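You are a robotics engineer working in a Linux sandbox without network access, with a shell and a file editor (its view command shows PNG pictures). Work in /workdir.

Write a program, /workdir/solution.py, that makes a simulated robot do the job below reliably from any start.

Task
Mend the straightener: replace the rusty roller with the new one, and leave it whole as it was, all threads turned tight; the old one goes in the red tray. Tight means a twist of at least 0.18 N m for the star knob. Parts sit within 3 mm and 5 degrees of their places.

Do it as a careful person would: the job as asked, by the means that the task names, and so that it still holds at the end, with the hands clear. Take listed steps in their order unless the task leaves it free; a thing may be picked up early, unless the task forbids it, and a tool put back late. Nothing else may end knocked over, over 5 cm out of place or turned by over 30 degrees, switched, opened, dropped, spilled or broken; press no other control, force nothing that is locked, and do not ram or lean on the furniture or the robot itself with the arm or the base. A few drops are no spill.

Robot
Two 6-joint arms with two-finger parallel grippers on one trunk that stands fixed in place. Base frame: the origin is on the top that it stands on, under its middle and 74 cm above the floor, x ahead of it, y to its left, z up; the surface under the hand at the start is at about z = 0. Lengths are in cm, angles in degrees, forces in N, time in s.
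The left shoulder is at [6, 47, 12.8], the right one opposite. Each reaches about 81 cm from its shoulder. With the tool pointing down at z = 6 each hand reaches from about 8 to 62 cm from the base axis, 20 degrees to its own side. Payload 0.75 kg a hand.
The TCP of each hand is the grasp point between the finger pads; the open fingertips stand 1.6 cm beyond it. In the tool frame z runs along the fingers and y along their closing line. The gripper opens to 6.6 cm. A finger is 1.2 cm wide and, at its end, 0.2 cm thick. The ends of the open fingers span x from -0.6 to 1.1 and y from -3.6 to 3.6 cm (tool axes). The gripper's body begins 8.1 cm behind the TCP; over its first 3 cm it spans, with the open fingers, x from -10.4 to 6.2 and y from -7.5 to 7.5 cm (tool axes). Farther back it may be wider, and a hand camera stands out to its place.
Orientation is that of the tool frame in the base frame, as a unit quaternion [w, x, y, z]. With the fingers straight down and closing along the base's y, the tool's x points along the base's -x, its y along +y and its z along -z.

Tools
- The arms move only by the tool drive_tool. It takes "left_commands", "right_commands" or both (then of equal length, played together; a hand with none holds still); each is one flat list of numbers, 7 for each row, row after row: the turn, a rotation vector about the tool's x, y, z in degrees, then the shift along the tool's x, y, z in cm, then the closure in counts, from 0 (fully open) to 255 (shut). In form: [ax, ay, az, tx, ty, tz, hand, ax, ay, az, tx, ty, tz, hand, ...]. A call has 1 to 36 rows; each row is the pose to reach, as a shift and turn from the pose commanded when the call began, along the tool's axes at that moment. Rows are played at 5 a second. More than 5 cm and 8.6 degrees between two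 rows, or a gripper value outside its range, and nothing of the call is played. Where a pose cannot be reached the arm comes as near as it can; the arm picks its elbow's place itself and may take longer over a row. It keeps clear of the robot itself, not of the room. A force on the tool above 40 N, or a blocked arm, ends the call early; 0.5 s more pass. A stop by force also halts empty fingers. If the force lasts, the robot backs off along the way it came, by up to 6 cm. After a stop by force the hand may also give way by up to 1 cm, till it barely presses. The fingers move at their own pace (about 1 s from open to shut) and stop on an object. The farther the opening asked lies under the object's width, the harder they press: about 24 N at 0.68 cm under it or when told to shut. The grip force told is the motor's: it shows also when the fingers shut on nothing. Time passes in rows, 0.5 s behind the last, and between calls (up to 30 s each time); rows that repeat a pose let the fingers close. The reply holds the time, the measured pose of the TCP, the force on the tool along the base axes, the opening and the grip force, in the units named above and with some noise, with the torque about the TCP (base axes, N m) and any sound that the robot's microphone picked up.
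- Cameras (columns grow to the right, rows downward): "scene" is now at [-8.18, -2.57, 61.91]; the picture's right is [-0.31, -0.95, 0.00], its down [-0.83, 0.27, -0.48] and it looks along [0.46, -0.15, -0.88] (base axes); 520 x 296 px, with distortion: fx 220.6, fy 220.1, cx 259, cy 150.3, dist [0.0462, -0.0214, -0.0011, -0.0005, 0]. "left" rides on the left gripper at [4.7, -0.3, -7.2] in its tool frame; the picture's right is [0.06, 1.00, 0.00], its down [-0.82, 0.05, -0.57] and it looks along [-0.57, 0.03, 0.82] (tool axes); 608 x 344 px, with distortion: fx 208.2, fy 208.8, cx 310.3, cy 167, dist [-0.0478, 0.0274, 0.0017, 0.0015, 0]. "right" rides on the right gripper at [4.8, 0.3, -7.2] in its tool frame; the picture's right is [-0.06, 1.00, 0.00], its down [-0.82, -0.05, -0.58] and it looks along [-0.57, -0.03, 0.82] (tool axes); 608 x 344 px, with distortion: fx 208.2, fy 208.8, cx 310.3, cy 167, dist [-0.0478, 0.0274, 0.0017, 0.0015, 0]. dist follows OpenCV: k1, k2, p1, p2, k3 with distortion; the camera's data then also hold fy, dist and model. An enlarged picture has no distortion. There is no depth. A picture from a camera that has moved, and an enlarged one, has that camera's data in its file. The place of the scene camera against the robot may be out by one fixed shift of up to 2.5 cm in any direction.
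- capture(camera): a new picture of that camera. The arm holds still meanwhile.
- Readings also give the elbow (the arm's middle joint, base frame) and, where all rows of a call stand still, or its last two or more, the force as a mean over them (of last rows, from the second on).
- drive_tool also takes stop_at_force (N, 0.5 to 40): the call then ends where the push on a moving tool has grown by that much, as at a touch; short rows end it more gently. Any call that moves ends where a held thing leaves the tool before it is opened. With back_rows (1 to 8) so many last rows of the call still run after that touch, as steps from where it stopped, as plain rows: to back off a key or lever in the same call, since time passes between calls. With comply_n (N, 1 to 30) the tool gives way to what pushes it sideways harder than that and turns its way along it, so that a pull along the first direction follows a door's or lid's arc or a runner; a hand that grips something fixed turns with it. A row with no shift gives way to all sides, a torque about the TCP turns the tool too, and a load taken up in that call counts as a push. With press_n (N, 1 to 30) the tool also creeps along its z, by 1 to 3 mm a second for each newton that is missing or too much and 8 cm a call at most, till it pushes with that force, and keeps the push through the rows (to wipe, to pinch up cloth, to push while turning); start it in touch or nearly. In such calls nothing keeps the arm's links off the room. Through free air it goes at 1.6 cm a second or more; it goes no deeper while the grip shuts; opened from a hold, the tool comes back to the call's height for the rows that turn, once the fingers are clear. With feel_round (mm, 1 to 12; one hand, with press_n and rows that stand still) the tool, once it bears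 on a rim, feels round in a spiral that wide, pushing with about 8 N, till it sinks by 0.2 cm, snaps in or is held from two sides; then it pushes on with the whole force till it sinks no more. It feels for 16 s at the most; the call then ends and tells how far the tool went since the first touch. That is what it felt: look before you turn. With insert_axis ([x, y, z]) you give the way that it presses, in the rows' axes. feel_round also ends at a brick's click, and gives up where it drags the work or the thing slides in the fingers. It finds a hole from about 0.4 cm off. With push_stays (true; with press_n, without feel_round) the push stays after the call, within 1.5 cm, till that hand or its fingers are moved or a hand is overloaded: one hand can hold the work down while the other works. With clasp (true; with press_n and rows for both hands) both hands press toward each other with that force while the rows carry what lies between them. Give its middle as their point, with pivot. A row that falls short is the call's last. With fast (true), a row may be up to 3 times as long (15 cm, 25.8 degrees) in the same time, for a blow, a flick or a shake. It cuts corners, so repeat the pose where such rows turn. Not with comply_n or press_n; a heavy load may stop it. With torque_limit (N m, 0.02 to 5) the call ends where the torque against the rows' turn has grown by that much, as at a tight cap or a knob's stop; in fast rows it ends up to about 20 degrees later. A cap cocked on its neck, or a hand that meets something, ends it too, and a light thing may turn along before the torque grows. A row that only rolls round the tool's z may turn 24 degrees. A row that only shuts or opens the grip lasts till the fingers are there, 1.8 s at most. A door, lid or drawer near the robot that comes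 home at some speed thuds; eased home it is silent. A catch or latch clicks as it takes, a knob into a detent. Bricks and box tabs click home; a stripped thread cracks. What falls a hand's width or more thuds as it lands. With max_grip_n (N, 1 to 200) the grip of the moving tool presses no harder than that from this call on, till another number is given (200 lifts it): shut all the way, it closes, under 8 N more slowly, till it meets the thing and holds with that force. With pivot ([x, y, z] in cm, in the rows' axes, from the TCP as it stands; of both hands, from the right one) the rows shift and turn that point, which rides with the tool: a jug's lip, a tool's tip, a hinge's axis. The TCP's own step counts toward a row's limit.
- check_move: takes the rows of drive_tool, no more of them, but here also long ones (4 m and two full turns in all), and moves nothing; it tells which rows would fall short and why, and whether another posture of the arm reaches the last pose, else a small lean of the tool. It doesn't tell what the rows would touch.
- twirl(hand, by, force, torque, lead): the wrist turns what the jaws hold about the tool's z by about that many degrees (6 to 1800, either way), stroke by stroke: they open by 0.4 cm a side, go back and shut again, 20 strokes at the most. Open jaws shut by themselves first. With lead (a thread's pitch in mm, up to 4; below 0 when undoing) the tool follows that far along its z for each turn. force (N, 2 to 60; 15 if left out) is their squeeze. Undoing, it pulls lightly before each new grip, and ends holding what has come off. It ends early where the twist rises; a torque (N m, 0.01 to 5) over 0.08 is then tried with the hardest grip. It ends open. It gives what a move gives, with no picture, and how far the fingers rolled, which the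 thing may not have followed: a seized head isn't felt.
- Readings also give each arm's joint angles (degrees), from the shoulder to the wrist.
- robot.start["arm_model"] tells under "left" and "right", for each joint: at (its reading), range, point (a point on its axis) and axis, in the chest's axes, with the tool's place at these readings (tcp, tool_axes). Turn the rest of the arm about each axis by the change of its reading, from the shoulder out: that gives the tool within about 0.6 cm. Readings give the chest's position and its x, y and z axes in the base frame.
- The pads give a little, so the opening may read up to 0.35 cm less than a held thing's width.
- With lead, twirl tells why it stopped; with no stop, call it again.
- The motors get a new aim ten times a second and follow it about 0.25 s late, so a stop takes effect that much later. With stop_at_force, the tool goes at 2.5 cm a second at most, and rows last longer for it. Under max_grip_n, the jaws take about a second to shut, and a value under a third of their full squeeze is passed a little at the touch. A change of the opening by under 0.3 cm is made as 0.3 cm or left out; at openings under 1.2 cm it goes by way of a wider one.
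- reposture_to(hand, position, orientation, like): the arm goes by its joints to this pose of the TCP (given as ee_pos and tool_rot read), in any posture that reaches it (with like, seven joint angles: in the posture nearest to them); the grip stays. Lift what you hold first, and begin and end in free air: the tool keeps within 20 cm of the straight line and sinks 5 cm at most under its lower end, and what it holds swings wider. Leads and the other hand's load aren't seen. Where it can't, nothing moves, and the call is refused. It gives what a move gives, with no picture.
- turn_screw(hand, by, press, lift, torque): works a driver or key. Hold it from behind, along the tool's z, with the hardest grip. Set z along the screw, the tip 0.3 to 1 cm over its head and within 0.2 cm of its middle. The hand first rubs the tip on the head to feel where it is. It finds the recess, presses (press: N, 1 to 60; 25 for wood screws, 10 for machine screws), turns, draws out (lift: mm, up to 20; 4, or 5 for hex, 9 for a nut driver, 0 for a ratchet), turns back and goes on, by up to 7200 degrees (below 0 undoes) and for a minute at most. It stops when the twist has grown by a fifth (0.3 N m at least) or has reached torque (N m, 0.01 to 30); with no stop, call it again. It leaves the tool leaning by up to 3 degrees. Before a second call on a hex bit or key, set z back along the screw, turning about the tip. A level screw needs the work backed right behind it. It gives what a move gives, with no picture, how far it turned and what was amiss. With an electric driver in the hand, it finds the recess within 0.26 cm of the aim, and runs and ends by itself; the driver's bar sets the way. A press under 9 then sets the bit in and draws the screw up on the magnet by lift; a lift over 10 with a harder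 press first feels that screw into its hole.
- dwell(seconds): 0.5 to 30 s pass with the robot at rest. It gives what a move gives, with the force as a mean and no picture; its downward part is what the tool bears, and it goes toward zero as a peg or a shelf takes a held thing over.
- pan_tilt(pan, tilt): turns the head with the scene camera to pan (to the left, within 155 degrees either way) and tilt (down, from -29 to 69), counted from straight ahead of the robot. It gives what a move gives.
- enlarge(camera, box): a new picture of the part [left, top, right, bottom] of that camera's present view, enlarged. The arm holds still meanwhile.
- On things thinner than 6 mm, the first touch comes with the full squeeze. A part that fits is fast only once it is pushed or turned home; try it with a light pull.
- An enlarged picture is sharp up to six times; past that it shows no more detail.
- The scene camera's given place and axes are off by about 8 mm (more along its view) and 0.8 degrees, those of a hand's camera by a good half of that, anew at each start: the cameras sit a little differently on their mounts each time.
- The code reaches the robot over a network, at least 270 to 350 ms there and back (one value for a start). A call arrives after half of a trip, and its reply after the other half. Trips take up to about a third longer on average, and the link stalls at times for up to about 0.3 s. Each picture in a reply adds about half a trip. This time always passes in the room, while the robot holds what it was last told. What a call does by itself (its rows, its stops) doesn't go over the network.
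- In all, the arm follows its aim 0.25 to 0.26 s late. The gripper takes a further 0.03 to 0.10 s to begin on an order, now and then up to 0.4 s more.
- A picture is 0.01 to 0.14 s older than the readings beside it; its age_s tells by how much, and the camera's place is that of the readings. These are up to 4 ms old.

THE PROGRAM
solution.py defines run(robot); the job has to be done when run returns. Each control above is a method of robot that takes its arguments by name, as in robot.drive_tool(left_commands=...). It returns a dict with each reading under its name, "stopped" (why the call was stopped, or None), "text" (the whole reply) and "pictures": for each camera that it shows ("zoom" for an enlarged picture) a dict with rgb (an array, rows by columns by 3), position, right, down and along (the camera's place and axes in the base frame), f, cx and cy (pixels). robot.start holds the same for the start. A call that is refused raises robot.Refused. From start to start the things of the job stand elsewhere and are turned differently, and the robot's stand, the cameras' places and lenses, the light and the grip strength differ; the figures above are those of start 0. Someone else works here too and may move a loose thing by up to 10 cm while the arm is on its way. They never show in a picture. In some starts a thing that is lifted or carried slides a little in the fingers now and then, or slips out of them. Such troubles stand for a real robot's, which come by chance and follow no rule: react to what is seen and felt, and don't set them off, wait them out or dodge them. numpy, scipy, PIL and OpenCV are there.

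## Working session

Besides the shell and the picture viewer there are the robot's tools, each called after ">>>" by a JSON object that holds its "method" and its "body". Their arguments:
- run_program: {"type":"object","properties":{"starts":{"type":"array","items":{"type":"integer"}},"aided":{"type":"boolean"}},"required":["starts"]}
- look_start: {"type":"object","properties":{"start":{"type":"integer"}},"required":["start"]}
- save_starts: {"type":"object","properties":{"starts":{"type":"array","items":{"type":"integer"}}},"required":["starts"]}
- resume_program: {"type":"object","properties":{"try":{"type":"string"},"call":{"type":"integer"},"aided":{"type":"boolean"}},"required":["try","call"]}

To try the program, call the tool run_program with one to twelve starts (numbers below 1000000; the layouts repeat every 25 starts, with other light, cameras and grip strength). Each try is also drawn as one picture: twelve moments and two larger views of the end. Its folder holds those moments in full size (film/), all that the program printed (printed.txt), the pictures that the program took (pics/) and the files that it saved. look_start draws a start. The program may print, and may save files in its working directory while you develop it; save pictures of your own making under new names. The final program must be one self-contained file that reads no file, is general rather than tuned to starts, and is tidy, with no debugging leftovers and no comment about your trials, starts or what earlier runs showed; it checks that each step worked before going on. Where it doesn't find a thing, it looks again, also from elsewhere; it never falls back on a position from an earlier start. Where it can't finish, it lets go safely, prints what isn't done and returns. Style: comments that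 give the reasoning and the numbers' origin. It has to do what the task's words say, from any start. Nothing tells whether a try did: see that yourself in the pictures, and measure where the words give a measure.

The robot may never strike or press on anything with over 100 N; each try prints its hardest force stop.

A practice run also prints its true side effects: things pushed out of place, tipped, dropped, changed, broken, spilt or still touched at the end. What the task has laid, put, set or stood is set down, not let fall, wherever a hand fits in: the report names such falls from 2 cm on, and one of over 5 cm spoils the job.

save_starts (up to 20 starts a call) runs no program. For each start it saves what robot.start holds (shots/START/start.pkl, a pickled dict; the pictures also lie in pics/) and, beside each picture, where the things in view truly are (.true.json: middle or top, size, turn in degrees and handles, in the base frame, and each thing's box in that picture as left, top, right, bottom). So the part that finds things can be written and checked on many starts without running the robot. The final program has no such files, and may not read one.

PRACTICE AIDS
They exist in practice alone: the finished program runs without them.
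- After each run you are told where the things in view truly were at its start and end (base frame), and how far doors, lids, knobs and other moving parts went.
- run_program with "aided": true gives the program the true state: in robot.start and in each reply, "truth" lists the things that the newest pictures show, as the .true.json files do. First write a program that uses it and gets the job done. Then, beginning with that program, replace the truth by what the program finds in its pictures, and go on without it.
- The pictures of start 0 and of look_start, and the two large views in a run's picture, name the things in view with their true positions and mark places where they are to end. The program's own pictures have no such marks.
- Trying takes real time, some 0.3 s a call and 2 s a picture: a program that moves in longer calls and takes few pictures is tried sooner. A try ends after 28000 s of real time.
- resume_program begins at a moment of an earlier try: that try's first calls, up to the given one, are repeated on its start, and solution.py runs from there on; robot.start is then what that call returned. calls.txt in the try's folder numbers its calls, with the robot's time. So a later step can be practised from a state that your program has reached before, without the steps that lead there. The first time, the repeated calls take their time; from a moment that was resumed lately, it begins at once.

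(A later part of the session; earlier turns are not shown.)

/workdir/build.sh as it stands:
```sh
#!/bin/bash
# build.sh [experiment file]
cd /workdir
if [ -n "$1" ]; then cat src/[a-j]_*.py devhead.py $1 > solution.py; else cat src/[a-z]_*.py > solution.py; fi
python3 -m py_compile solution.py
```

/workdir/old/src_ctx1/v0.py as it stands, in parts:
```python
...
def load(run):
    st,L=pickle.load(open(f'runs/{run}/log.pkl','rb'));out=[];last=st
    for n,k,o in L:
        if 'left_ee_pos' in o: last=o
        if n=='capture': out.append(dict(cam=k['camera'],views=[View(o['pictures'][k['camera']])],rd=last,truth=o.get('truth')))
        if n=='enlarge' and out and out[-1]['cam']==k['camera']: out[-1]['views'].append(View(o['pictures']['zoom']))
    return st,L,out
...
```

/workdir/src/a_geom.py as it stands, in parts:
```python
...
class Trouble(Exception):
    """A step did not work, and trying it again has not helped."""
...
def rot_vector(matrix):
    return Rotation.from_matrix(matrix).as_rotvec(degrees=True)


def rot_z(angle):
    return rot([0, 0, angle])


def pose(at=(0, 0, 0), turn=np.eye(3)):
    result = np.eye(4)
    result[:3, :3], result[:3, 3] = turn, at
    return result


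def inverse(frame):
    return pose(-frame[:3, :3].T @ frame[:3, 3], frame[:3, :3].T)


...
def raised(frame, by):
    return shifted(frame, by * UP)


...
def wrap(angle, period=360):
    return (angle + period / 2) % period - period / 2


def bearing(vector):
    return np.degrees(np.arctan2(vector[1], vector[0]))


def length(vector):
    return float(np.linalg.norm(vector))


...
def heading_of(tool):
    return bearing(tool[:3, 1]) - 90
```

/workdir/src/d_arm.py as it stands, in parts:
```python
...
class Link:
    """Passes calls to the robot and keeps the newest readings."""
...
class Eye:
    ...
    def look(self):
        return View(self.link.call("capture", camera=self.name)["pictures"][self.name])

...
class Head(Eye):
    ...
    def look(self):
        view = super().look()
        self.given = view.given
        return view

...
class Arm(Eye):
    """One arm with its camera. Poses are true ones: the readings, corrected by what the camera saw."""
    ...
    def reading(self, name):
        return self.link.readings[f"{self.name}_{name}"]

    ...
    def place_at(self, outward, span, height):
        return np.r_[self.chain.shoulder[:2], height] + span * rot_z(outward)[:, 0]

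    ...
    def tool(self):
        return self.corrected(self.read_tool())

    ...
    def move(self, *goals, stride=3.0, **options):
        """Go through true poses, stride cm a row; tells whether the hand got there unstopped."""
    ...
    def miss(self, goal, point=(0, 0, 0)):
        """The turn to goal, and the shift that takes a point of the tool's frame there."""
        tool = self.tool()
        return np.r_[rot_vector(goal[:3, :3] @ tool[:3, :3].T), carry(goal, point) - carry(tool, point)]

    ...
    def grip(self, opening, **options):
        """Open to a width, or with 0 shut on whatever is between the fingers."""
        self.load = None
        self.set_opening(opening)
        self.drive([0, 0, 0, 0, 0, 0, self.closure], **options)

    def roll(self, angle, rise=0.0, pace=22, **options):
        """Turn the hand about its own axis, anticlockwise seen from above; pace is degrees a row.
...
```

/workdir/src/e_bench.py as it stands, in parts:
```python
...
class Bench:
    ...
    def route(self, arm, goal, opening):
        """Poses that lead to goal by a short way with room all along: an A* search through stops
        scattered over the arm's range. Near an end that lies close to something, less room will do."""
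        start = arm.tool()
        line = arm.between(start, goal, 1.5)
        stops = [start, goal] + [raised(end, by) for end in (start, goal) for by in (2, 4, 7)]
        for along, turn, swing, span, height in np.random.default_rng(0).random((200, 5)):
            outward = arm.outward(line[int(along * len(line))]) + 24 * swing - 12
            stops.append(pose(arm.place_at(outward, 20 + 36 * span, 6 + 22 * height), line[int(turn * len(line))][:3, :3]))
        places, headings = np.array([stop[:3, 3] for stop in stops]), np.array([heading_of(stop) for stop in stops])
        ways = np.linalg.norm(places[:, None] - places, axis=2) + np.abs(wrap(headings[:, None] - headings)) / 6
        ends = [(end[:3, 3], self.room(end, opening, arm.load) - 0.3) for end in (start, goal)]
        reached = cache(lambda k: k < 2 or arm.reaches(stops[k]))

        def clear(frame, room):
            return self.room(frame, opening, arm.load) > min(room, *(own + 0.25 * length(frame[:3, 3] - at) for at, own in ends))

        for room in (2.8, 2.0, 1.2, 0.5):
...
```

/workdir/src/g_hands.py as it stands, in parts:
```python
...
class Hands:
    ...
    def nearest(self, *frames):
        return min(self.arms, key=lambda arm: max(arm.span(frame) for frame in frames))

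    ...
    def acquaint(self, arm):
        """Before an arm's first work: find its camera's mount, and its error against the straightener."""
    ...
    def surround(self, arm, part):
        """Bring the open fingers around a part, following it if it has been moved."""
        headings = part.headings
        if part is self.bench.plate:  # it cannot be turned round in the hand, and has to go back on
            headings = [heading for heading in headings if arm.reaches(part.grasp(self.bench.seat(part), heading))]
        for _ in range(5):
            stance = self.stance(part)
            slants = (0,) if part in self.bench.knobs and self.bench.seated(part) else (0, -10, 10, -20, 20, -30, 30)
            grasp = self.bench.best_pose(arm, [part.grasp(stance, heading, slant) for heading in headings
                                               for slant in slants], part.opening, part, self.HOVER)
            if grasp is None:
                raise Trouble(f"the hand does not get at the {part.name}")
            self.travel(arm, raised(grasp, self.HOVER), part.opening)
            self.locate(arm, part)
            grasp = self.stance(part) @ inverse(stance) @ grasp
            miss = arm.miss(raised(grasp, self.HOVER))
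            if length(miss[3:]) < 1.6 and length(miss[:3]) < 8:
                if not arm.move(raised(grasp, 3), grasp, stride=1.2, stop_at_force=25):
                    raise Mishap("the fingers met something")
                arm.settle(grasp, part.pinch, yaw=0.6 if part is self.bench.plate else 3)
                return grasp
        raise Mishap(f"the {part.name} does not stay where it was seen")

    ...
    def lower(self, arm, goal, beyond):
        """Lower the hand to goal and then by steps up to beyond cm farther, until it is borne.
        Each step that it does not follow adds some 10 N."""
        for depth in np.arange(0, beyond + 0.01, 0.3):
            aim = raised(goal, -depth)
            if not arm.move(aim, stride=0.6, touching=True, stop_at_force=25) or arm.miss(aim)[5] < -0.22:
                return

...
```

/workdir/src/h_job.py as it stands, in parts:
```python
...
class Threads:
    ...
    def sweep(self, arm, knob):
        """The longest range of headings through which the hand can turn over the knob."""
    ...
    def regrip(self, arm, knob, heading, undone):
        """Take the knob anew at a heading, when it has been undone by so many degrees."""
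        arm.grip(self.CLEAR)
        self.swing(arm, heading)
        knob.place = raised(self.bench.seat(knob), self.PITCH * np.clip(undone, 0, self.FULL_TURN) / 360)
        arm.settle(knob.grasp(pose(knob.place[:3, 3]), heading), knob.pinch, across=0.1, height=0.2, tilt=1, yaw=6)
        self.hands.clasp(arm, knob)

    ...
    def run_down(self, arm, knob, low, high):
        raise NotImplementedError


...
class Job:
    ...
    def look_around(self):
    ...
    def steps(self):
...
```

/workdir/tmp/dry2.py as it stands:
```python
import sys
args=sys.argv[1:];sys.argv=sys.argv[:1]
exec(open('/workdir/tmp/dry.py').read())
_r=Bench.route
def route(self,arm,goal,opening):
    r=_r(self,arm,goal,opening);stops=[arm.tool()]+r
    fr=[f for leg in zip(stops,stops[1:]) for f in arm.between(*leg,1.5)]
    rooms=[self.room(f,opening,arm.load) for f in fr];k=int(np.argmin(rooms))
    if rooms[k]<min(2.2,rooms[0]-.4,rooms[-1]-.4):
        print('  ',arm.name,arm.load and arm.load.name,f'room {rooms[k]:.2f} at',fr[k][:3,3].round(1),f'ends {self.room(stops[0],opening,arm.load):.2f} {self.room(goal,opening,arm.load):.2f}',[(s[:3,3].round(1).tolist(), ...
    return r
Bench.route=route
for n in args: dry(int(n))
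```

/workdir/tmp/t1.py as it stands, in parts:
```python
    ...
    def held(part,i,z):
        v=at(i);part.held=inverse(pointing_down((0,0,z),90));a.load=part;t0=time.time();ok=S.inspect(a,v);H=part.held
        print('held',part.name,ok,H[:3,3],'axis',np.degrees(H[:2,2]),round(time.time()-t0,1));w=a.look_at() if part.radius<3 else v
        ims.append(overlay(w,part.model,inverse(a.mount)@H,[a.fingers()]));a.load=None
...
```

```bash
cd /workdir; python3 - <<'E'
s=open('src/e_bench.py').read()
old=s[s.index("        for along, turn, swing, span, height"):s.index("        places, headings = ")]
new='''        for along, swing, span, height, turn, spin in np.random.default_rng(0).random((400, 6)):
            outward = arm.outward(line[int(along * len(line))]) + 24 * swing - 12
            stops.append(pose(arm.place_at(outward, 15 + 40 * span, 6 + 20 * height),
                              rot_z(80 * spin - 40) @ line[int(turn * len(line))][:3, :3]))
'''
s=s.replace(old,new)
open('src/e_bench.py','w').write(s)
E
(python3 tmp/dry2.py 20 0 1 2 3 4 5 6 7 8 9 10 > tmp/o1.txt 2>&1 & python3 tmp/dry2.py 11 12 13 14 15 16 17 18 19 21 22 23 24 > tmp/o2.txt 2>&1; wait; cat tmp/o1.txt tmp/o2.txt | cut -c1-420)
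```

```text
20 379s cpu66 (np.float64(1.66), 'put on the new roller', array([12. , -4.9,  9.6])) | bridg@[14. -5.] h90 s0 colla@[12. -5.] h75 s0 rusty@[12. -5.] h-90 s0 new r@[  1. -11.] h-45 s0 colla@[  4. -18.] h150 s0 bridg@[ 26. -44.] h90 s0 first@[ 16. -28.] h60 s0 sweep300 secon@[ 4. 14.] h-60 s0 sweep300
0 382s cpu58 (np.float64(1.26), 'take off the first knob', array([ 15.9, -22.5,   8.3])) | bridg@[ 14. -10.] h90 s0 colla@[ 12. -10.] h75 s0 rusty@[ 12. -10.] h-90 s10 new r@[  4. -21.] h150 s0 colla@[  0. -14.] h135 s0 bridg@[ 28. -38.] h90 s0 first@[ 20. -32.] h105 s0 sweep300 secon@[ 4. 14.] h-150 s0 sweep300
1 380s cpu49 (np.float64(2.15), 'screw on the second knob', array([15.9,  2.5,  8.9])) | bridg@[ 14. -10.] h90 s0 colla@[ 12. -10.] h75 s0 rusty@[ 12. -10.] h-90 s10 new r@[  4. -22.] h165 s0 colla@[  4. -14.] h15 s0 bridg@[ 28. -42.] h90 s0 first@[ 20. -32.] h90 s0 sweep300 secon@[24.  8.] h-150 s0 sweep300
2 378s cpu42 (np.float64(2.15), 'screw on the second knob', array([15.9,  2.5,  8.9])) | bridg@[ 14. -10.] h90 s0 colla@[ 12. -10.] h75 s0 rusty@[ 12. -10.] h-90 s10 new r@[ -3. -32.] h120 s0 colla@[  4. -14.] h15 s0 bridg@[ 26. -40.] h90 s0 first@[ 24. -22.] h165 s0 sweep300 secon@[ 4. 14.] h-150 s0 sweep300
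3 376s cpu47 (np.float64(2.15), 'screw on the second knob', array([15.9,  2.5,  8.9])) | bridg@[ 14. -10.] h90 s0 colla@[ 12. -10.] h75 s0 rusty@[ 12. -10.] h-90 s10 new r@[  6. -32.] h90 s0 colla@[  4. -14.] h15 s0 bridg@[ 30. -38.] h90 s0 first@[ 24. -26.] h165 s0 sweep300 secon@[24.  4.] h-165 s0 sweep300
4 373s cpu38 (np.float64(2.15), 'screw on the second knob', array([15.9,  2.5,  8.9])) | bridg@[ 14. -10.] h90 s0 colla@[ 12. -10.] h75 s0 rusty@[ 12. -10.] h-90 s10 new r@[  2. -22.] h90 s0 colla@[  4. -14.] h15 s0 bridg@[ 28. -36.] h90 s0 first@[ 24. -22.] h165 s0 sweep300 secon@[24.  4.] h-165 s0 sweep300
5 374s cpu29 (np.float64(1.24), 'put on the new roller', array([  8.4, -34. ,   3.4])) | bridg@[ 14. -10.] h90 s0 colla@[ 12. -10.] h75 s0 rusty@[ 12. -10.] h-90 s10 new r@[  8. -34.] h90 s10 colla@[  4. -14.] h15 s0 bridg@[ 28. -38.] h90 s0 first@[ 24. -22.] h165 s0 sweep300 secon@[24.  4.] h-165 s0 sweep300
6 383s cpu34 (np.float64(2.15), 'screw on the second knob', array([15.9,  2.5,  8.9])) | bridg@[ 14. -10.] h90 s0 colla@[ 12. -10.] h75 s0 rusty@[ 12. -10.] h-90 s10 new r@[ 22. -12.] h180 s0 colla@[  4. -14.] h15 s0 bridg@[ 28. -36.] h90 s0 first@[ 24. -22.] h165 s0 sweep300 secon@[26. 14.] h165 s0 sweep300
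7 380s cpu55 (np.float64(2.15), 'screw on the second knob', array([15.9,  2.5,  8.9])) | bridg@[ 14. -10.] h90 s0 colla@[ 12. -10.] h75 s0 rusty@[ 12. -10.] h-90 s10 new r@[  3. -26.] h150 s0 colla@[  4. -14.] h15 s0 bridg@[ 28. -36.] h90 s0 first@[ 20. -32.] h75 s0 sweep300 secon@[ 4. 14.] h-150 s0 sweep300
8 382s cpu42 (np.float64(2.15), 'screw on the second knob', array([15.9,  2.5,  8.9])) | bridg@[ 14. -10.] h90 s0 colla@[ 12. -10.] h75 s0 rusty@[ 12. -10.] h-90 s10 new r@[  2. -16.] h135 s0 colla@[  4. -24.] h150 s0 bridg@[ 26. -40.] h90 s0 first@[ 24. -22.] h165 s0 sweep300 secon@[24.  6.] h-180 s0 sweep300
9 381s cpu46 (np.float64(2.15), 'screw on the second knob', array([15.9,  2.5,  8.9])) | bridg@[ 14. -10.] h90 s0 colla@[ 12. -10.] h75 s0 rusty@[ 12. -10.] h-90 s10 new r@[  1. -19.] h105 s0 colla@[  4. -26.] h150 s0 bridg@[ 26. -40.] h90 s0 first@[ 24. -22.] h180 s0 sweep300 secon@[ 4. 14.] h-150 s0 sweep300
10 382s cpu50 (np.float64(2.15), 'screw on the second knob', array([15.9,  2.5,  8.9])) | bridg@[ 14. -10.] h90 s0 colla@[ 12. -10.] h75 s0 rusty@[ 12. -10.] h-90 s10 new r@[ 12. -32.] h90 s0 colla@[  4. -14.] h15 s0 bridg@[ 26. -44.] h90 s0 first@[ 20. -32.] h75 s0 sweep300 secon@[24.  4.] h-165 s0 sweep300
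11 379s cpu34 (np.float64(2.15), 'screw on the second knob', array([15.9,  2.5,  8.9])) | bridg@[ 14. -10.] h90 s0 colla@[ 12. -10.] h75 s0 rusty@[ 12. -10.] h-90 s10 new r@[ 25. -28.] h135 s0 colla@[  4. -14.] h15 s0 bridg@[ 26. -46.] h90 s0 first@[ 24. -18.] h-165 s0 sweep300 secon@[24.  8.] h-150 s0 sweep300
12 379s cpu37 (np.float64(1.66), 'put on the new roller', array([12.1, -4.7,  9.5])) | bridg@[14. -5.] h90 s0 colla@[12. -5.] h75 s0 rusty@[12. -5.] h-90 s0 new r@[23. -6.] h180 s0 colla@[ 24. -14.] h165 s0 bridg@[  2. -22.] h115 s0 first@[ 16. -28.] h60 s0 sweep300 secon@[24.  8.] h-165 s0 sweep300
13 368s cpu44 (np.float64(1.66), 'put on the new roller', array([12.1, -4.7,  9.5])) | bridg@[14. -5.] h90 s0 colla@[12. -5.] h75 s0 rusty@[12. -5.] h-90 s0 new r@[  1. -15.] h135 s0 colla@[  4. -22.] h150 s0 bridg@[ 26. -38.] h115 s0 first@[ 16. -28.] h60 s0 sweep300 secon@[ 4. 14.] h-60 s0 sweep300
14 384s cpu42 (np.float64(2.15), 'screw on the second knob', array([15.9,  2.5,  8.9])) | bridg@[ 14. -10.] h90 s0 colla@[ 12. -10.] h75 s0 rusty@[ 12. -10.] h-90 s10 new r@[ -1. -14.] h135 s0 colla@[  4. -18.] h15 s0 bridg@[ 26. -40.] h90 s0 first@[ 24. -22.] h165 s0 sweep300 secon@[24.  4.] h-165 s0 sweep300
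15 380s cpu37 (np.float64(2.15), 'screw on the second knob', array([15.9,  2.5,  8.9])) | bridg@[ 14. -10.] h90 s0 colla@[ 12. -10.] h75 s0 rusty@[ 12. -10.] h-90 s10 new r@[ 23. -24.] h180 s0 colla@[  4. -14.] h15 s0 bridg@[ 30. -36.] h90 s0 first@[ 20. -32.] h75 s0 sweep300 secon@[24.  4.] h-165 s0 sweep300
16 380s cpu58 (np.float64(2.15), 'screw on the second knob', array([15.9,  2.5,  8.9])) | bridg@[ 14. -10.] h90 s0 colla@[ 12. -10.] h75 s0 rusty@[ 12. -10.] h-90 s10 new r@[  2. -12.] h45 s10 colla@[  4. -20.] h150 s0 bridg@[ 28. -40.] h90 s0 first@[ 20. -32.] h75 s0 sweep300 secon@[ 4. 14.] h-150 s0 sweep300
17 386s cpu55 (np.float64(2.15), 'screw on the second knob', array([15.9,  2.5,  8.9])) | bridg@[ 14. -10.] h90 s0 colla@[ 12. -10.] h75 s0 rusty@[ 12. -10.] h-90 s10 new r@[ 22. -28.] h0 s0 colla@[  4. -14.] h15 s0 bridg@[ 28. -40.] h90 s0 first@[  4. -22.] h15 s0 sweep300 secon@[ 4. 14.] h-150 s0 sweep300
18 375s cpu27 (np.float64(2.15), 'screw on the second knob', array([15.9,  2.5,  8.9])) | bridg@[ 14. -10.] h90 s0 colla@[ 12. -10.] h75 s0 rusty@[ 12. -10.] h-90 s10 new r@[ 25. -19.] h150 s0 colla@[  4. -14.] h15 s0 bridg@[ 28. -36.] h90 s0 first@[ 20. -32.] h75 s0 sweep300 secon@[24.  6.] h-165 s0 sweep300
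19 379s cpu52 (np.float64(2.15), 'screw on the second knob', array([15.9,  2.5,  8.9])) | bridg@[ 14. -10.] h90 s0 colla@[ 12. -10.] h75 s0 rusty@[ 12. -10.] h-90 s10 new r@[  1. -24.] h105 s0 colla@[  4. -14.] h15 s0 bridg@[ 28. -42.] h90 s0 first@[ 20. -32.] h75 s0 sweep300 secon@[ 4. 14.] h-150 s0 sweep300
21 380s cpu52 (np.float64(1.37), 'put on the new roller', array([12.1, -9.5,  4.2])) | bridg@[ 14. -10.] h90 s0 colla@[ 12. -10.] h75 s0 rusty@[ 12. -10.] h-90 s10 new r@[ -4. -35.] h105 s20 colla@[  4. -14.] h15 s0 bridg@[ 28. -36.] h90 s0 first@[ 20. -32.] h75 s0 sweep300 secon@[ 4. 14.] h-150 s0 sweep300
22 366s cpu46 (np.float64(1.6), 'put on the new roller', array([12.1, -4.6,  9.3])) | bridg@[14. -5.] h90 s0 colla@[12. -5.] h75 s0 rusty@[12. -5.] h-90 s0 new r@[23. -9.] h165 s10 colla@[ 22. -28.] h-15 s0 bridg@[  2. -22.] h115 s0 first@[ 16. -28.] h60 s0 sweep300 secon@[ 4. 14.] h-60 s0 sweep300
23 389s cpu36 (np.float64(2.15), 'screw on the second knob', array([15.9,  2.5,  8.9])) | bridg@[ 14. -10.] h90 s0 colla@[ 12. -10.] h75 s0 rusty@[ 12. -10.] h-90 s10 new r@[  1. -22.] h105 s0 colla@[  4. -14.] h15 s0 bridg@[ 26. -42.] h-65 s0 first@[ 24. -20.] h180 s0 sweep300 secon@[24.  4.] h-165 s0 sweep300
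24 367s cpu39 (np.float64(1.66), 'put on the new roller', array([12.1, -4.7,  9.5])) | bridg@[14. -5.] h90 s0 colla@[12. -5.] h75 s0 rusty@[12. -5.] h-90 s0 new r@[ 26. -11.] h75 s0 colla@[ 14. -28.] h75 s0 bridg@[  2. -22.] h115 s0 first@[ 24. -20.] h165 s0 sweep300 secon@[24.  8.] h-165 s0 sweep300
```

```bash
cd /workdir; cp e.py old/e_ctx2.py; python3 - <<'E'
s=open('src/g_hands.py').read()
old=s[s.index("        if part is self.bench.plate:  # it cannot be turned"):s.index("        for _ in range(5):\n            stance")]
new='''        if part is self.bench.plate:  # it cannot be turned round in the hand, and has to go back on
            seat = self.bench.seat(part)
            headings = [min(headings, key=lambda heading: abs(wrap(heading + bearing(seat[:3, 0]) - arm.outward(seat))))]
'''
s=s.replace(old,new)
open('src/g_hands.py','w').write(s)
s=open('src/h_job.py').read()
s=s.replace('''        raise NotImplementedError
''','''        undone = self.FULL_TURN - (high - low)
        while undone > -self.FULL_TURN:
            self.regrip(arm, knob, high, undone)
            if arm.roll(low - high, -self.PITCH * (high - low) / 360, pace=15, torque_limit=0.2):
                arm.grip(self.CLEAR)
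                knob.place = self.bench.seat(knob)
                arm.move(raised(arm.tool(), self.hands.HOVER), stride=1.5)
                return
            undone -= high - low
        raise Trouble(f"the {knob.name} does not get tight")
''')
open('src/h_job.py','w').write(s)
E
cat > devhead.py <<'E'


import pickle as _pk, traceback as _tb
np.set_printoptions(precision=2,suppress=True,linewidth=200)
_LOG=[];_S={'t':0,'truth':[],'depth':0}
_call=Link.call
def extra(o): return [l for l in o['text'].split('\n') if not l.startswith(('left','right','chest','head','time'))]
def _logged(self,name,**k):
    o=_call(self,name,**k);_LOG.append((name,k,o))
    if 'time' in o: _S['t']=o['time']
    if o.get('truth'): _S['truth']=o['truth']
    if name not in('capture','enlarge'):
        e=[l for l in extra(o) if l.strip()]
        if o.get('stopped') or any('sound' in l.lower() or 'heard' in l.lower() or 'short' in l.lower() for l in e): P('!!',o.get('stopped'),e)
    return o
Link.call=_logged
def P(*a): print(f"[{len(_LOG)} {_S['t']:.0f}s]"+' '*_S['depth'],*a,flush=True)
def _dump(robot): _pk.dump((robot.start,_LOG),open('log.pkl','wb'))
def tru(name,near=None):
    name='star knob' if 'knob' in name else name
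    c=[t for t in _S['truth'] if t['name']==name]
    if near is not None and len(c)>1: c=[min(c,key=lambda t:length(np.array(t.get('centre',t.get('top')))[:2]-near[:2]))]
    return [(t.get('centre',t.get('top')),t['yaw'],t.get('tilt')) for t in c]
def fp(T): return None if T is None else f"{T[:3,3]} r{rot_vector(T[:3,:3])}"
def ft(a): T=a.tool();return f"{T[:3,3]} h{heading_of(T):.1f} lean{np.degrees(T[:2,2])} F{np.array(a.reading('contact_force'))} M{np.array(a.reading('wrist_torque'))} w{a.reading('grip_width')}"
def fh(p): return f"{p.held[:3,3]} axis{np.degrees(p.held[:2,2])} yaw{bearing(p.held[:3,0]):.1f}"
def trace(cls,name,after):
    f=getattr(cls,name)
    def g(self,*a,**k):
        _S['depth']+=1
        try: r=f(self,*a,**k)
        finally: _S['depth']-=1
        P(name,after(self,r,*a,**k));return r
    setattr(cls,name,g)
def _rel(s,p): return None if p.place is None else (inverse(s.bench.straightener)@p.place)
trace(Sight,'orient',lambda s,r,arm,*a,**k:f"{arm.name} {r} turn{arm.error_turn} shift{arm.error_shift}")
trace(Sight,'spot',lambda s,r,eye,th,*a,**k:f"{eye.name} {th.name} {r} {fp(th.place)} rel {fp(_rel(s,th))} true {tru(th.name,None if th.place is None else th.place[:3,3])}")
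trace(Sight,'inspect',lambda s,r,arm,*a,**k:f"{arm.load.name} {r} held {fh(arm.load)} rel {fp(inverse(s.bench.straightener)@arm.tool()@arm.load.held)} true {tru(arm.load.name,arm.tool()[:3,3])}")
trace(Arm,'settle',lambda s,r,goal,point=(0,0,0),**k:f"miss{s.miss(goal,point)} {ft(s)}")
trace(Arm,'calibrate',lambda s,r:f"{s.name} {r}")
trace(Hands,'follow',lambda s,r,arm,goal,*a:f"{arm.name} miss{arm.miss(goal)} {ft(arm)}")
trace(Hands,'clasp',lambda s,r,arm,p:f"{p.name} {ft(arm)}")
trace(Hands,'lower',lambda s,r,arm,goal,b:f"miss{arm.miss(goal)} {ft(arm)}")
trace(Hands,'release',lambda s,r,arm,p:f"{p.name} at {fp(p.place)}")
trace(Threads,'comes_off',lambda s,r,arm:f"{r} {ft(arm)}")
trace(Arm,'roll',lambda s,r,angle,*a,**k:f"{angle:.0f} {r} {ft(s)}")
_mv=Arm.move
def _move(self,*g,**k):
    r=_mv(self,*g,**k)
    if k.get('touching'): P('  touch',r,f"miss{self.miss(g[-1])} {ft(self)}")
    return r
Arm.move=_move
E
cat > e.py <<'E'

def tight_test(job):
    b,H,T=job.bench,job.hands,job.threads
    for knob,strip in ((b.knobs[0],False),(b.knobs[1],True)):
        arm=H.nearest(knob.place);H.acquaint(arm);H.surround(arm,knob)
        low,high=T.sweep(arm,knob);T.regrip(arm,knob,low+60,0)
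        def see():
            arm.look();P('   knob',tru(knob.name,arm.tool()[:3,3]))
        see()
        for k in range(8): arm.roll(4)
        see()
        arm.roll(120,.04);see()
        arm.roll(-180,-.05,pace=15,torque_limit=0.1);see()
        arm.roll(-20,pace=2,torque_limit=0.1);see()
        if not strip:
            arm.roll(120,.04);see()
            arm.roll(-180,-.05,pace=6,torque_limit=0.25);see()
        else:
            for k in range(14): arm.roll(-3)
            see()
            for k in range(2):
                T.regrip(arm,knob,high,0)
                for k in range(6): arm.roll(-8)
                see()
        arm.grip(4.8);arm.move(raised(arm.tool(),6))

def run(robot):
    job=Job(robot)
    try:
        if abs(robot.start['head pan, tilt'][0]+20.4)<.3:
            job.look_around();tight_test(job)
        else:
            for name,f in job.steps():
                P('=====',name);f()
    except Exception:
        P(_tb.format_exc())
    _dump(robot)
E
./build.sh e.py; python3 -c "
import pickle
for n in (1,3,4,6,13): print(pickle.load(open(f'shots/{n}/start.pkl','rb'))['head pan, tilt'])"
```

```text
[-20.4, 61.8]
[-10.2, 68.2]
[-23.3, 68.8]
[-11.0, 68.8]
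[2.4, 65.0]
```

>>> {"method": "run_program", "body": {"starts": [1,4,6,13], "aided": true}}

```text
start 1: the program ran to its end; ended at 207 s after 133 calls; force stops 0; side effects: none; picture: runs/011_start1/film.png
truly, at the start (base frame, cm): roller middle [12.1, -2.8, 3.4], turned -90.0 degrees; roller middle [15.9, -6.4, 3.4], turned -90.0 degrees; new roller middle [3.6, -21.9, 1.0], turned -116.0 degrees; roller middle [15.9, -13.6, 3.4], turned -90.0 degrees; roller middle [12.1, -17.2, 3.4], turned -90.0 degrees; bridge plate middle [14.1, -10.0, 6.8], turned -90.0 degrees; star knob middle [15.9, 2.5, 7.1], turned -90.0 degrees; star knob middle [15.9, -22.5, 7.1], turned -90.0 degrees; rusty roller middle [12.1, -10.0, 3.4], turned -90.0 degrees; red tray top [15.0, 21.0, 0.4], turned -90.0 degrees; red tray middle [15.0, 21.0, 1.8], turned -90.0 degrees; leaflet middle [38.1, -4.4, 13.3], turned -101.0 degrees
truly, at the end (base frame, cm): roller middle [12.1, -2.8, 3.4], turned -90.0 degrees; brass collar middle [12.1, -2.8, 4.9], turned -90.0 degrees; new roller middle [3.6, -21.9, 1.0], turned -116.0 degrees; roller middle [12.1, -17.2, 3.4], turned -90.0 degrees; bridge plate middle [14.1, -10.0, 6.8], turned -90.0 degrees; star knob middle [15.9, 2.5, 7.1], turned -115.0 degrees; star knob middle [15.9, -22.5, 7.1], turned -101.0 degrees; rusty roller middle [12.1, -10.0, 3.4], turned -90.0 degrees; red tray top [15.0, 21.0, 0.4], turned -90.0 degrees; red tray middle [15.0, 21.0, 1.8], turned -90.0 degrees; leaflet middle [38.1, -4.4, 13.3], turned -101.0 degrees
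 False [16.11  2.32  8.26] h-216.8 lean[ 0.61 -1.81] F[ 3.  -6.8 -1. ] M[ 0.2  -0.17  0.42] w3.22
[101 171s] roll -3 False [16.15  2.27  8.29] h-219.5 lean[ 0.59 -1.99] F[  2.2 -10.3  -3. ] M[ 0.23 -0.06  0.4 ] w3.18
[102 171s]    knob [([15.9, 2.5, 7.1], -112.0, 0)]
[104 176s] roll 293 False [15.72  2.74  8.27] h71.1 lean[ 0.03 -0.65] F[ 0.8 -2.5  0.8] M[ 0.08  0.02 -0.05] w4.48
[108 180s] settle miss[ 0.03  0.01  0.13  0.07  0.03 -0.02] [15.31  2.85  8.32] h71.9 lean[ 0.01 -0.03] F[-0.3  1.7 -1.7] M[ 0.03 -0.01 -0.13] w4.48
[109 181s] clasp second star knob [15.45  2.78  8.33] h72.0 lean[ 0.04 -0.28] F[ 0.6  2.2 -1.1] M[-0.23 -0.07 -0.13] w3.39
[110 182s] roll -8 False [15.47  2.81  8.34] h65.4 lean[-0.16 -0.2 ] F[-1.1  1.3  0.5] M[-0.04 -0.02  0.36] w3.39
[111 183s] roll -8 False [15.5   2.89  8.36] h57.0 lean[-0.25  0.02] F[-1.5  4.8  0.5] M[ 0.   -0.02  0.21] w3.33
[112 184s] roll -8 False [15.49  2.81  8.38] h50.4 lean[-0.31 -0.17] F[-0.3 -0.6 -0.4] M[ 0.05 -0.05  0.58] w3.33
[113 185s] roll -8 False [15.4   2.72  8.39] h42.3 lean[-0.37 -0.43] F[-3.6  3.2 -2.1] M[-0.06 -0.06  0.58] w3.39
[114 186s] roll -8 False [15.14  2.59  8.38] h33.1 lean[-0.59 -0.67] F[-3.  -0.4 -0.9] M[-0.17 -0.02  0.25] w3.33
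[115 187s] roll -8 False [14.94  2.55  8.42] h25.5 lean[-0.69 -0.66] F[-3.1 -0.5  0. ] M[-0.13 -0.07  0.46] w3.29
[116 187s]    knob [([15.9, 2.5, 7.1], -114.0, 0)]
[118 191s] roll 47 False [15.26  2.66  8.43] h71.1 lean[-0.16 -0.39] F[-1.5  0.6 -2.3] M[-0.08 -0.04 -0.07] w4.48
[123 196s] settle miss[-0.16  0.29 -0.29 -0.03 -0.07 -0.06] [15.41  2.95  8.36] h72.3 lean[0.29 0.16] F[-0.2  2.5 -1.8] M[ 0.07  0.03 -0.07] w4.48
[124 197s] clasp second star knob [15.51  2.91  8.37] h72.3 lean[ 0.42 -0.03] F[-0.2  5.6  0.4] M[-0.15 -0.12  0.12] w3.39
[125 198s] roll -8 False [15.44  2.78  8.39] h65.5 lean[ 0.41 -0.27] F[-0.3  1.4  0.7] M[0.08 0.   0.37] w3.39
[126 199s] roll -8 False [15.42  2.76  8.4 ] h57.1 lean[ 0.31 -0.35] F[-0.3  0.1 -0.5] M[-0.02 -0.04  0.16] w3.36
[127 200s] roll -8 False [15.43  2.75  8.4 ] h49.3 lean[ 0.29 -0.4 ] F[0.1 2.4 0.4] M[0.04 0.03 0.46] w3.33
[128 201s] roll -8 False [15.36  2.69  8.43] h41.7 lean[ 0.14 -0.48] F[-0.6  1.3 -0.4] M[ 0.04 -0.01  0.55] w3.36
[129 202s] roll -8 False [15.12  2.6   8.42] h32.9 lean[ 0.13 -0.72] F[-0.5 -2.2 -0.3] M[-0.05  0.09  0.24] w3.33
[130 203s] roll -8 False [14.86  2.54  8.42] h25.1 lean[ 0.03 -0.76] F[-2.6  1.8  0.4] M[-0.2   0.07  0.45] w3.25
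[131 203s]    knob [([15.9, 2.5, 7.1], -115.0, 0)]

start 4: the program ran to its end; ended at 39 s after 16 calls; force stops 0; side effects: none; picture: runs/011_start4/film.png
truly, at the start (base frame, cm): roller middle [12.1, -2.8, 3.4], turned -90.0 degrees; new roller middle [2.5, -22.4, 1.0], turned 139.0 degrees; roller middle [12.1, -17.2, 3.4], turned -90.0 degrees; bridge plate middle [14.1, -10.0, 6.8], turned -90.0 degrees; star knob middle [15.9, 2.5, 7.1], turned -90.0 degrees; star knob middle [15.9, -22.5, 7.1], turned -90.0 degrees; rusty roller middle [12.1, -10.0, 3.4], turned -90.0 degrees; red tray top [15.0, 21.0, 0.4], turned -90.0 degrees; leaflet middle [43.1, -3.2, 13.3], turned -90.0 degrees; red tray middle [15.0, 21.0, 1.8], turned -90.0 degrees
truly, at the end (base frame, cm): roller middle [12.1, -2.8, 3.4], turned -90.0 degrees; brass collar middle [12.1, -2.8, 4.9], turned -90.0 degrees; brass collar middle [12.1, -10.0, 4.9], turned -90.0 degrees; roller middle [12.1, -17.2, 3.4], turned -90.0 degrees; brass collar middle [12.1, -17.2, 4.9], turned -90.0 degrees; bridge plate middle [14.1, -10.0, 6.8], turned -90.0 degrees; star knob middle [15.9, 2.5, 7.1], turned -90.0 degrees; star knob middle [15.9, -22.5, 7.1], turned -90.0 degrees; rusty roller middle [12.1, -10.0, 3.4], turned -90.0 degrees; red tray top [15.0, 21.0, 0.4], turned -90.0 degrees; leaflet middle [43.1, -3.2, 13.3], turned -90.0 degrees; red tray middle [15.0, 21.0, 1.8], turned -90.0 degrees
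[0 0s] ===== find the things
[3 2s] spot scene leaflet True [ -0.6  -20.34   0.  ] r[-0.01  0.   -0.7 ] rel [-15.69  -9.27   0.  ] r[-0.01  0.   -0.12] true [([43.1, -3.2, 13.3], -90.0, 0)]
[3 2s] spot scene red tray True [-10.36 -16.41   0.  ] r[-0.   0.  -0.6] rel [-25.49  -5.44   0.  ] r[-0.    0.   -0.02] true [([15.0, 21.0, 0.4], -90.0, None)]
[3 2s] spot scene new roller False None rel None true [([2.5, -22.4, 1.0], 139.0, 0)]
[7 14s] spot scene new roller False None rel None true [([2.5, -22.4, 1.0], 139.0, 0)]
[7 14s] spot scene new roller False None rel None true [([2.5, -22.4, 1.0], 139.0, 0)]
[10 22s] spot scene new roller False None rel None true [([2.5, -22.4, 1.0], 139.0, 0)]
[10 22s] spot scene new roller False None rel None true [([2.5, -22.4, 1.0], 139.0, 0)]
[13 30s] spot scene new roller False None rel None true [([2.5, -22.4, 1.0], 139.0, 0)]
[13 30s] spot scene new roller False None rel None true [([2.5, -22.4, 1.0], 139.0, 0)]
[16 38s] spot scene new roller False None rel None true []
[16 38s] spot scene new roller False None rel None true []
[16 38s] Traceback (most recent call last):
  File "solution.py", line 1637, in run
    P('=====',name);f()
                    ~^^
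  File "solution.py", line 1488, in look_around
    self.hands.survey(thing)
    ~~~~~~~~~~~~~~~~~^^^^^^^
  File "solution.py", line 1241, in survey
    raise Trouble(f"the {thing.name} is not to be found")
<run_path>.Trouble: the new roller is not to be found

start 6: the program ran to its end; ended at 923 s after 464 calls; force stops 0; side effects: none; picture: runs/011_start6/film.png
truly, at the start (base frame, cm): roller middle [12.1, -2.8, 3.4], turned -90.0 degrees; new roller middle [22.4, -11.7, 1.0], turned -37.0 degrees; roller middle [12.1, -17.2, 3.4], turned -90.0 degrees; bridge plate middle [14.1, -10.0, 6.8], turned -90.0 degrees; star knob middle [15.9, 2.5, 7.1], turned -90.0 degrees; star knob middle [15.9, -22.5, 7.1], turned -90.0 degrees; rusty roller middle [12.1, -10.0, 3.4], turned -90.0 degrees; red tray top [15.0, 21.0, 0.4], turned -90.0 degrees; leaflet middle [42.1, -13.7, 13.3], turned -74.0 degrees; red tray middle [15.0, 21.0, 1.8], turned -90.0 degrees
truly, at the end (base frame, cm): roller middle [12.1, -2.8, 3.4], turned -90.0 degrees; roller middle [15.9, -6.4, 3.4], turned -90.0 degrees; new roller middle [12.1, -10.0, 3.4], turned -127.0 degrees; roller middle [15.9, -13.6, 3.4], turned -90.0 degrees; roller middle [12.1, -17.2, 3.4], turned -90.0 degrees; bridge plate middle [14.1, -10.0, 6.8], turned -90.0 degrees; star knob middle [15.9, 2.5, 7.1], turned -38.0 degrees; star knob middle [15.9, -22.5, 7.1], turned 55.0 degrees; rusty roller middle [16.4, 20.4, 1.4], turned -1.0 degrees; red tray top [15.0, 20.9, 0.4], turned -90.0 degrees; red tray middle [15.0, 20.9, 1.8], turned -90.0 degrees; leaflet middle [42.1, -13.7, 13.3], turned -74.0 degrees
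4 0.1 ] w3.3
[442 867s] roll 300 False [15.29  2.16  8.85] h70.7 lean[ 0.15 -0.4 ] F[ 0.2 -2.   1.4] M[ 0.07 -0.09 -0.08] w4.51
[444 869s] settle miss[ 0.    0.16 -0.38 -0.06 -0.07  0.03] [15.24  2.33  8.66] h72.0 lean[ 0.16 -0.  ] F[-1.3  4.8 -1.7] M[-0.04  0.05 -0.03] w4.51
[445 871s] clasp second star knob [15.21  2.23  8.69] h71.8 lean[ 0.13 -0.16] F[-0.2  6.4  0. ] M[-0.18  0.1   0.01] w3.3
[446 876s] roll -300 False [15.17  2.21  8.6 ] h-227.4 lean[ 0.03 -0.16] F[-1.   2.9  0.2] M[-0.03  0.22  0.1 ] w3.3
[448 882s] roll 299 False [15.18  2.16  8.61] h70.4 lean[ 0.17 -0.24] F[-0.6  6.  -0.8] M[-0.06 -0.04 -0.07] w4.51
[449 883s] settle miss[-0.19  0.02  0.19  0.06 -0.04 -0.06] [15.12  2.29  8.64] h71.4 lean[0.02 0.19] F[-0.2 -1.   0.1] M[-0.07 -0.07 -0.06] w4.51
[450 884s] clasp second star knob [15.25  2.33  8.65] h71.8 lean[-0.04  0.28] F[ 0.9 -2.6  2.5] M[ 0.16 -0.1  -0.06] w3.33
[451 891s] roll -300 False [15.1   2.28  8.55] h-227.7 lean[-0.24  0.09] F[ 0.5 -2.   2.6] M[-0.08  0.16  0.1 ] w3.3
[453 896s] roll 300 False [15.17  2.36  8.52] h70.8 lean[-0.15  0.22] F[ 1.8 -1.6  1.1] M[ 0.06  0.02 -0.08] w4.51
[454 897s] settle miss[ 0.06  0.06  0.1  -0.02  0.02 -0.04] [15.2   2.24  8.52] h71.5 lean[ 0.06 -0.06] F[0.2 1.4 0.1] M[ 0.05  0.07 -0.04] w4.51
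[455 899s] clasp second star knob [15.19  2.16  8.51] h71.5 lean[ 0.1  -0.32] F[-0.1  1.3  0.3] M[-0.17  0.07 -0.04] w3.3
[456 906s] roll -300 False [15.21  2.15  8.42] h-227.6 lean[ 0.09 -0.3 ] F[1.1 0.6 0.9] M[-0.01  0.19  0.09] w3.3
[458 911s] roll 299 False [15.17  2.2   8.39] h70.7 lean[-0.05 -0.12] F[-0.5  3.3 -0.2] M[-0.07 -0.05 -0.05] w4.51
[458 911s] settle miss[ 0.12 -0.05  0.92  0.01  0.06 -0.02] [15.17  2.2   8.39] h70.7 lean[-0.05 -0.12] F[-0.5  3.3 -0.2] M[-0.07 -0.05 -0.05] w4.51
[459 913s] clasp second star knob [15.23  2.25  8.37] h70.9 lean[0.14 0.01] F[ 1.6 -1.4  4.2] M[ 0.25  0.19 -0.06] w3.33
[460 918s]  !! stopped in row 18 (left hand): the torque grew by the amount asked; the commanded pose is now the measured one ['stopped in row 18 (left hand): the torque grew by the amount asked; the commanded pose is now the measured one']
[460 918s] roll -300 True [15.25  2.16  8.34] h-169.7 lean[-0.15 -0.28] F[ 2.6 -3.6  1.4] M[ 0.1   0.06 -0.65] w3.33
[463 921s] orient left True turn[ 3.    1.9  -0.47] shift[-0.16 -0.21 -0.04]
[464 921s] spot left second star knob True [15.14  2.24  6.06] r[ 0.1  -1.19 21.65] rel [ 1.86 12.49  6.06] r[ 0.11 -1.19 21.9 ] true [([15.9, 2.5, 7.1], -38.0, 0)]

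start 13: the program ran to its end; ended at 851 s after 469 calls; force stops 0; side effects: none; picture: runs/011_start13/film.png
truly, at the start (base frame, cm): roller middle [12.1, 2.2, 3.4], turned -90.0 degrees; new roller middle [1.0, -14.9, 1.0], turned 154.0 degrees; roller middle [12.1, -12.2, 3.4], turned -90.0 degrees; bridge plate middle [14.1, -5.0, 6.8], turned -90.0 degrees; star knob middle [15.9, 7.5, 7.1], turned -90.0 degrees; star knob middle [15.9, -17.5, 7.1], turned -90.0 degrees; rusty roller middle [12.1, -5.0, 3.4], turned -90.0 degrees; red tray top [15.0, 26.0, 0.4], turned -90.0 degrees; leaflet middle [39.2, -4.8, 13.3], turned -93.0 degrees; red tray middle [15.0, 26.0, 1.8], turned -90.0 degrees
truly, at the end (base frame, cm): roller middle [12.1, 2.2, 3.4], turned -90.0 degrees; roller middle [15.9, -1.4, 3.4], turned -90.0 degrees; new roller middle [12.1, -5.0, 3.4], turned 76.0 degrees; roller middle [15.9, -8.6, 3.4], turned -90.0 degrees; roller middle [12.1, -12.2, 3.4], turned -90.0 degrees; bridge plate middle [14.1, -5.0, 6.8], turned -90.0 degrees; star knob middle [15.9, 7.5, 7.1], turned -101.0 degrees; star knob middle [15.9, -17.5, 7.1], turned -36.0 degrees; rusty roller middle [15.1, 26.4, 1.4], turned -31.0 degrees; red tray top [15.0, 26.0, 0.4], turned -90.0 degrees; red tray middle [15.0, 26.0, 1.8], turned -90.0 degrees; leaflet middle [41.9, -5.0, 13.3], turned -93.0 degrees
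w3.36
[439 787s] roll 300 False [15.43  7.39  8.9 ] h72.4 lean[-0.22 -0.2 ] F[ 0.8 -1.4 -1.5] M[ 0.09  0.04 -0.03] w4.48
[443 791s] settle miss[ 0.11  0.15  0.01  0.06  0.07 -0.03] [15.29  7.28  8.71] h73.2 lean[ 0.15 -0.11] F[ 0.2 -1.  -3.4] M[ 0.1   0.01 -0.04] w4.48
[444 793s] clasp second star knob [15.34  7.25  8.76] h73.3 lean[ 0.13 -0.27] F[-1.9  2.6 -3. ] M[-0.16  0.   -0.05] w3.36
[445 801s] roll -300 False [15.41  7.25  8.69] h-225.9 lean[ 0.11 -0.22] F[-1.   3.  -3.5] M[ 0.15 -0.04  0.12] w3.32
[447 806s] roll 300 False [15.49  6.95  8.95] h72.5 lean[ 0.33 -0.94] F[ 0.1 -3.6 -1.1] M[ 0.07  0.01 -0.12] w4.52
[450 809s] settle miss[ 0.06 -0.17 -0.25  0.03  0.08 -0.01] [15.33  7.27  8.59] h73.5 lean[-0.17 -0.06] F[ 1.3 -2.5 -3.2] M[ 0.07 -0.02 -0.03] w4.52
[451 810s] clasp second star knob [15.3   7.13  8.69] h73.5 lean[-0.14 -0.48] F[ 0.9 -3.6 -0.6] M[ 0.02 -0.04  0.03] w3.32
[452 816s] roll -300 False [15.49  7.18  8.63] h-225.7 lean[ 0.24 -0.52] F[-0.6 -0.5 -1.9] M[0.01 0.04 0.06] w3.32
[454 821s] roll 299 False [15.43  7.24  8.7 ] h72.8 lean[ 0.15 -0.51] F[ 0.3 -0.6 -2. ] M[ 0.06  0.05 -0.07] w4.52
[456 823s] settle miss[-0.01 -0.08 -0.25 -0.    0.02  0.09] [15.36  7.33  8.39] h73.5 lean[-0.08  0.01] F[-0.2  2.4 -2.4] M[ 0.06 -0.06 -0.07] w4.52
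[457 824s] clasp second star knob [15.36  7.27  8.5 ] h73.3 lean[-0.17 -0.06] F[1.2 0.6 0.8] M[-0.03  0.21 -0.1 ] w3.32
[458 832s] roll -300 False [15.38  7.28  8.41] h-226.0 lean[-0.1  -0.13] F[ 1.1 -0.9 -0.3] M[ 0.28 -0.06  0.15] w3.32
[460 837s] roll 300 False [15.23  7.04  8.53] h72.1 lean[-0.04 -0.64] F[ 0.6 -1.3 -1.5] M[ 0.09  0.   -0.07] w4.52
[463 840s] settle miss[ 0.25 -0.03 -0.49 -0.02  0.05  0.07] [15.38  7.3   8.3 ] h73.8 lean[-0.03 -0.25] F[ 0.3  0.4 -2.5] M[ 0.1  -0.03  0.05] w4.52
[464 841s] clasp second star knob [15.35  7.31  8.32] h73.8 lean[-0.02 -0.25] F[ 0.2  2.1 -0.1] M[-0.07  0.02  0.  ] w3.32
[465 847s]  !! stopped in row 18 (left hand): the torque grew by the amount asked; the commanded pose is now the measured one ['stopped in row 18 (left hand): the torque grew by the amount asked; the commanded pose is now the measured one']
[465 847s] roll -300 True [15.32  7.3   8.27] h-175.5 lean[-0.13 -0.29] F[ 1.3 -0.8  0.1] M[ 0.04 -0.05 -0.56] w3.32
[468 850s] orient left True turn[3.75 1.77 0.19] shift[-0.24 -0.26 -0.4 ]
[469 850s] spot left second star knob True [15.3   7.34  6.09] r[ 0.06 -1.42 17.62] rel [ 1.84 12.5   6.09] r[ 0.08 -1.42 18.57] true [([15.9, 7.5, 7.1], -101.0, 0)]
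```

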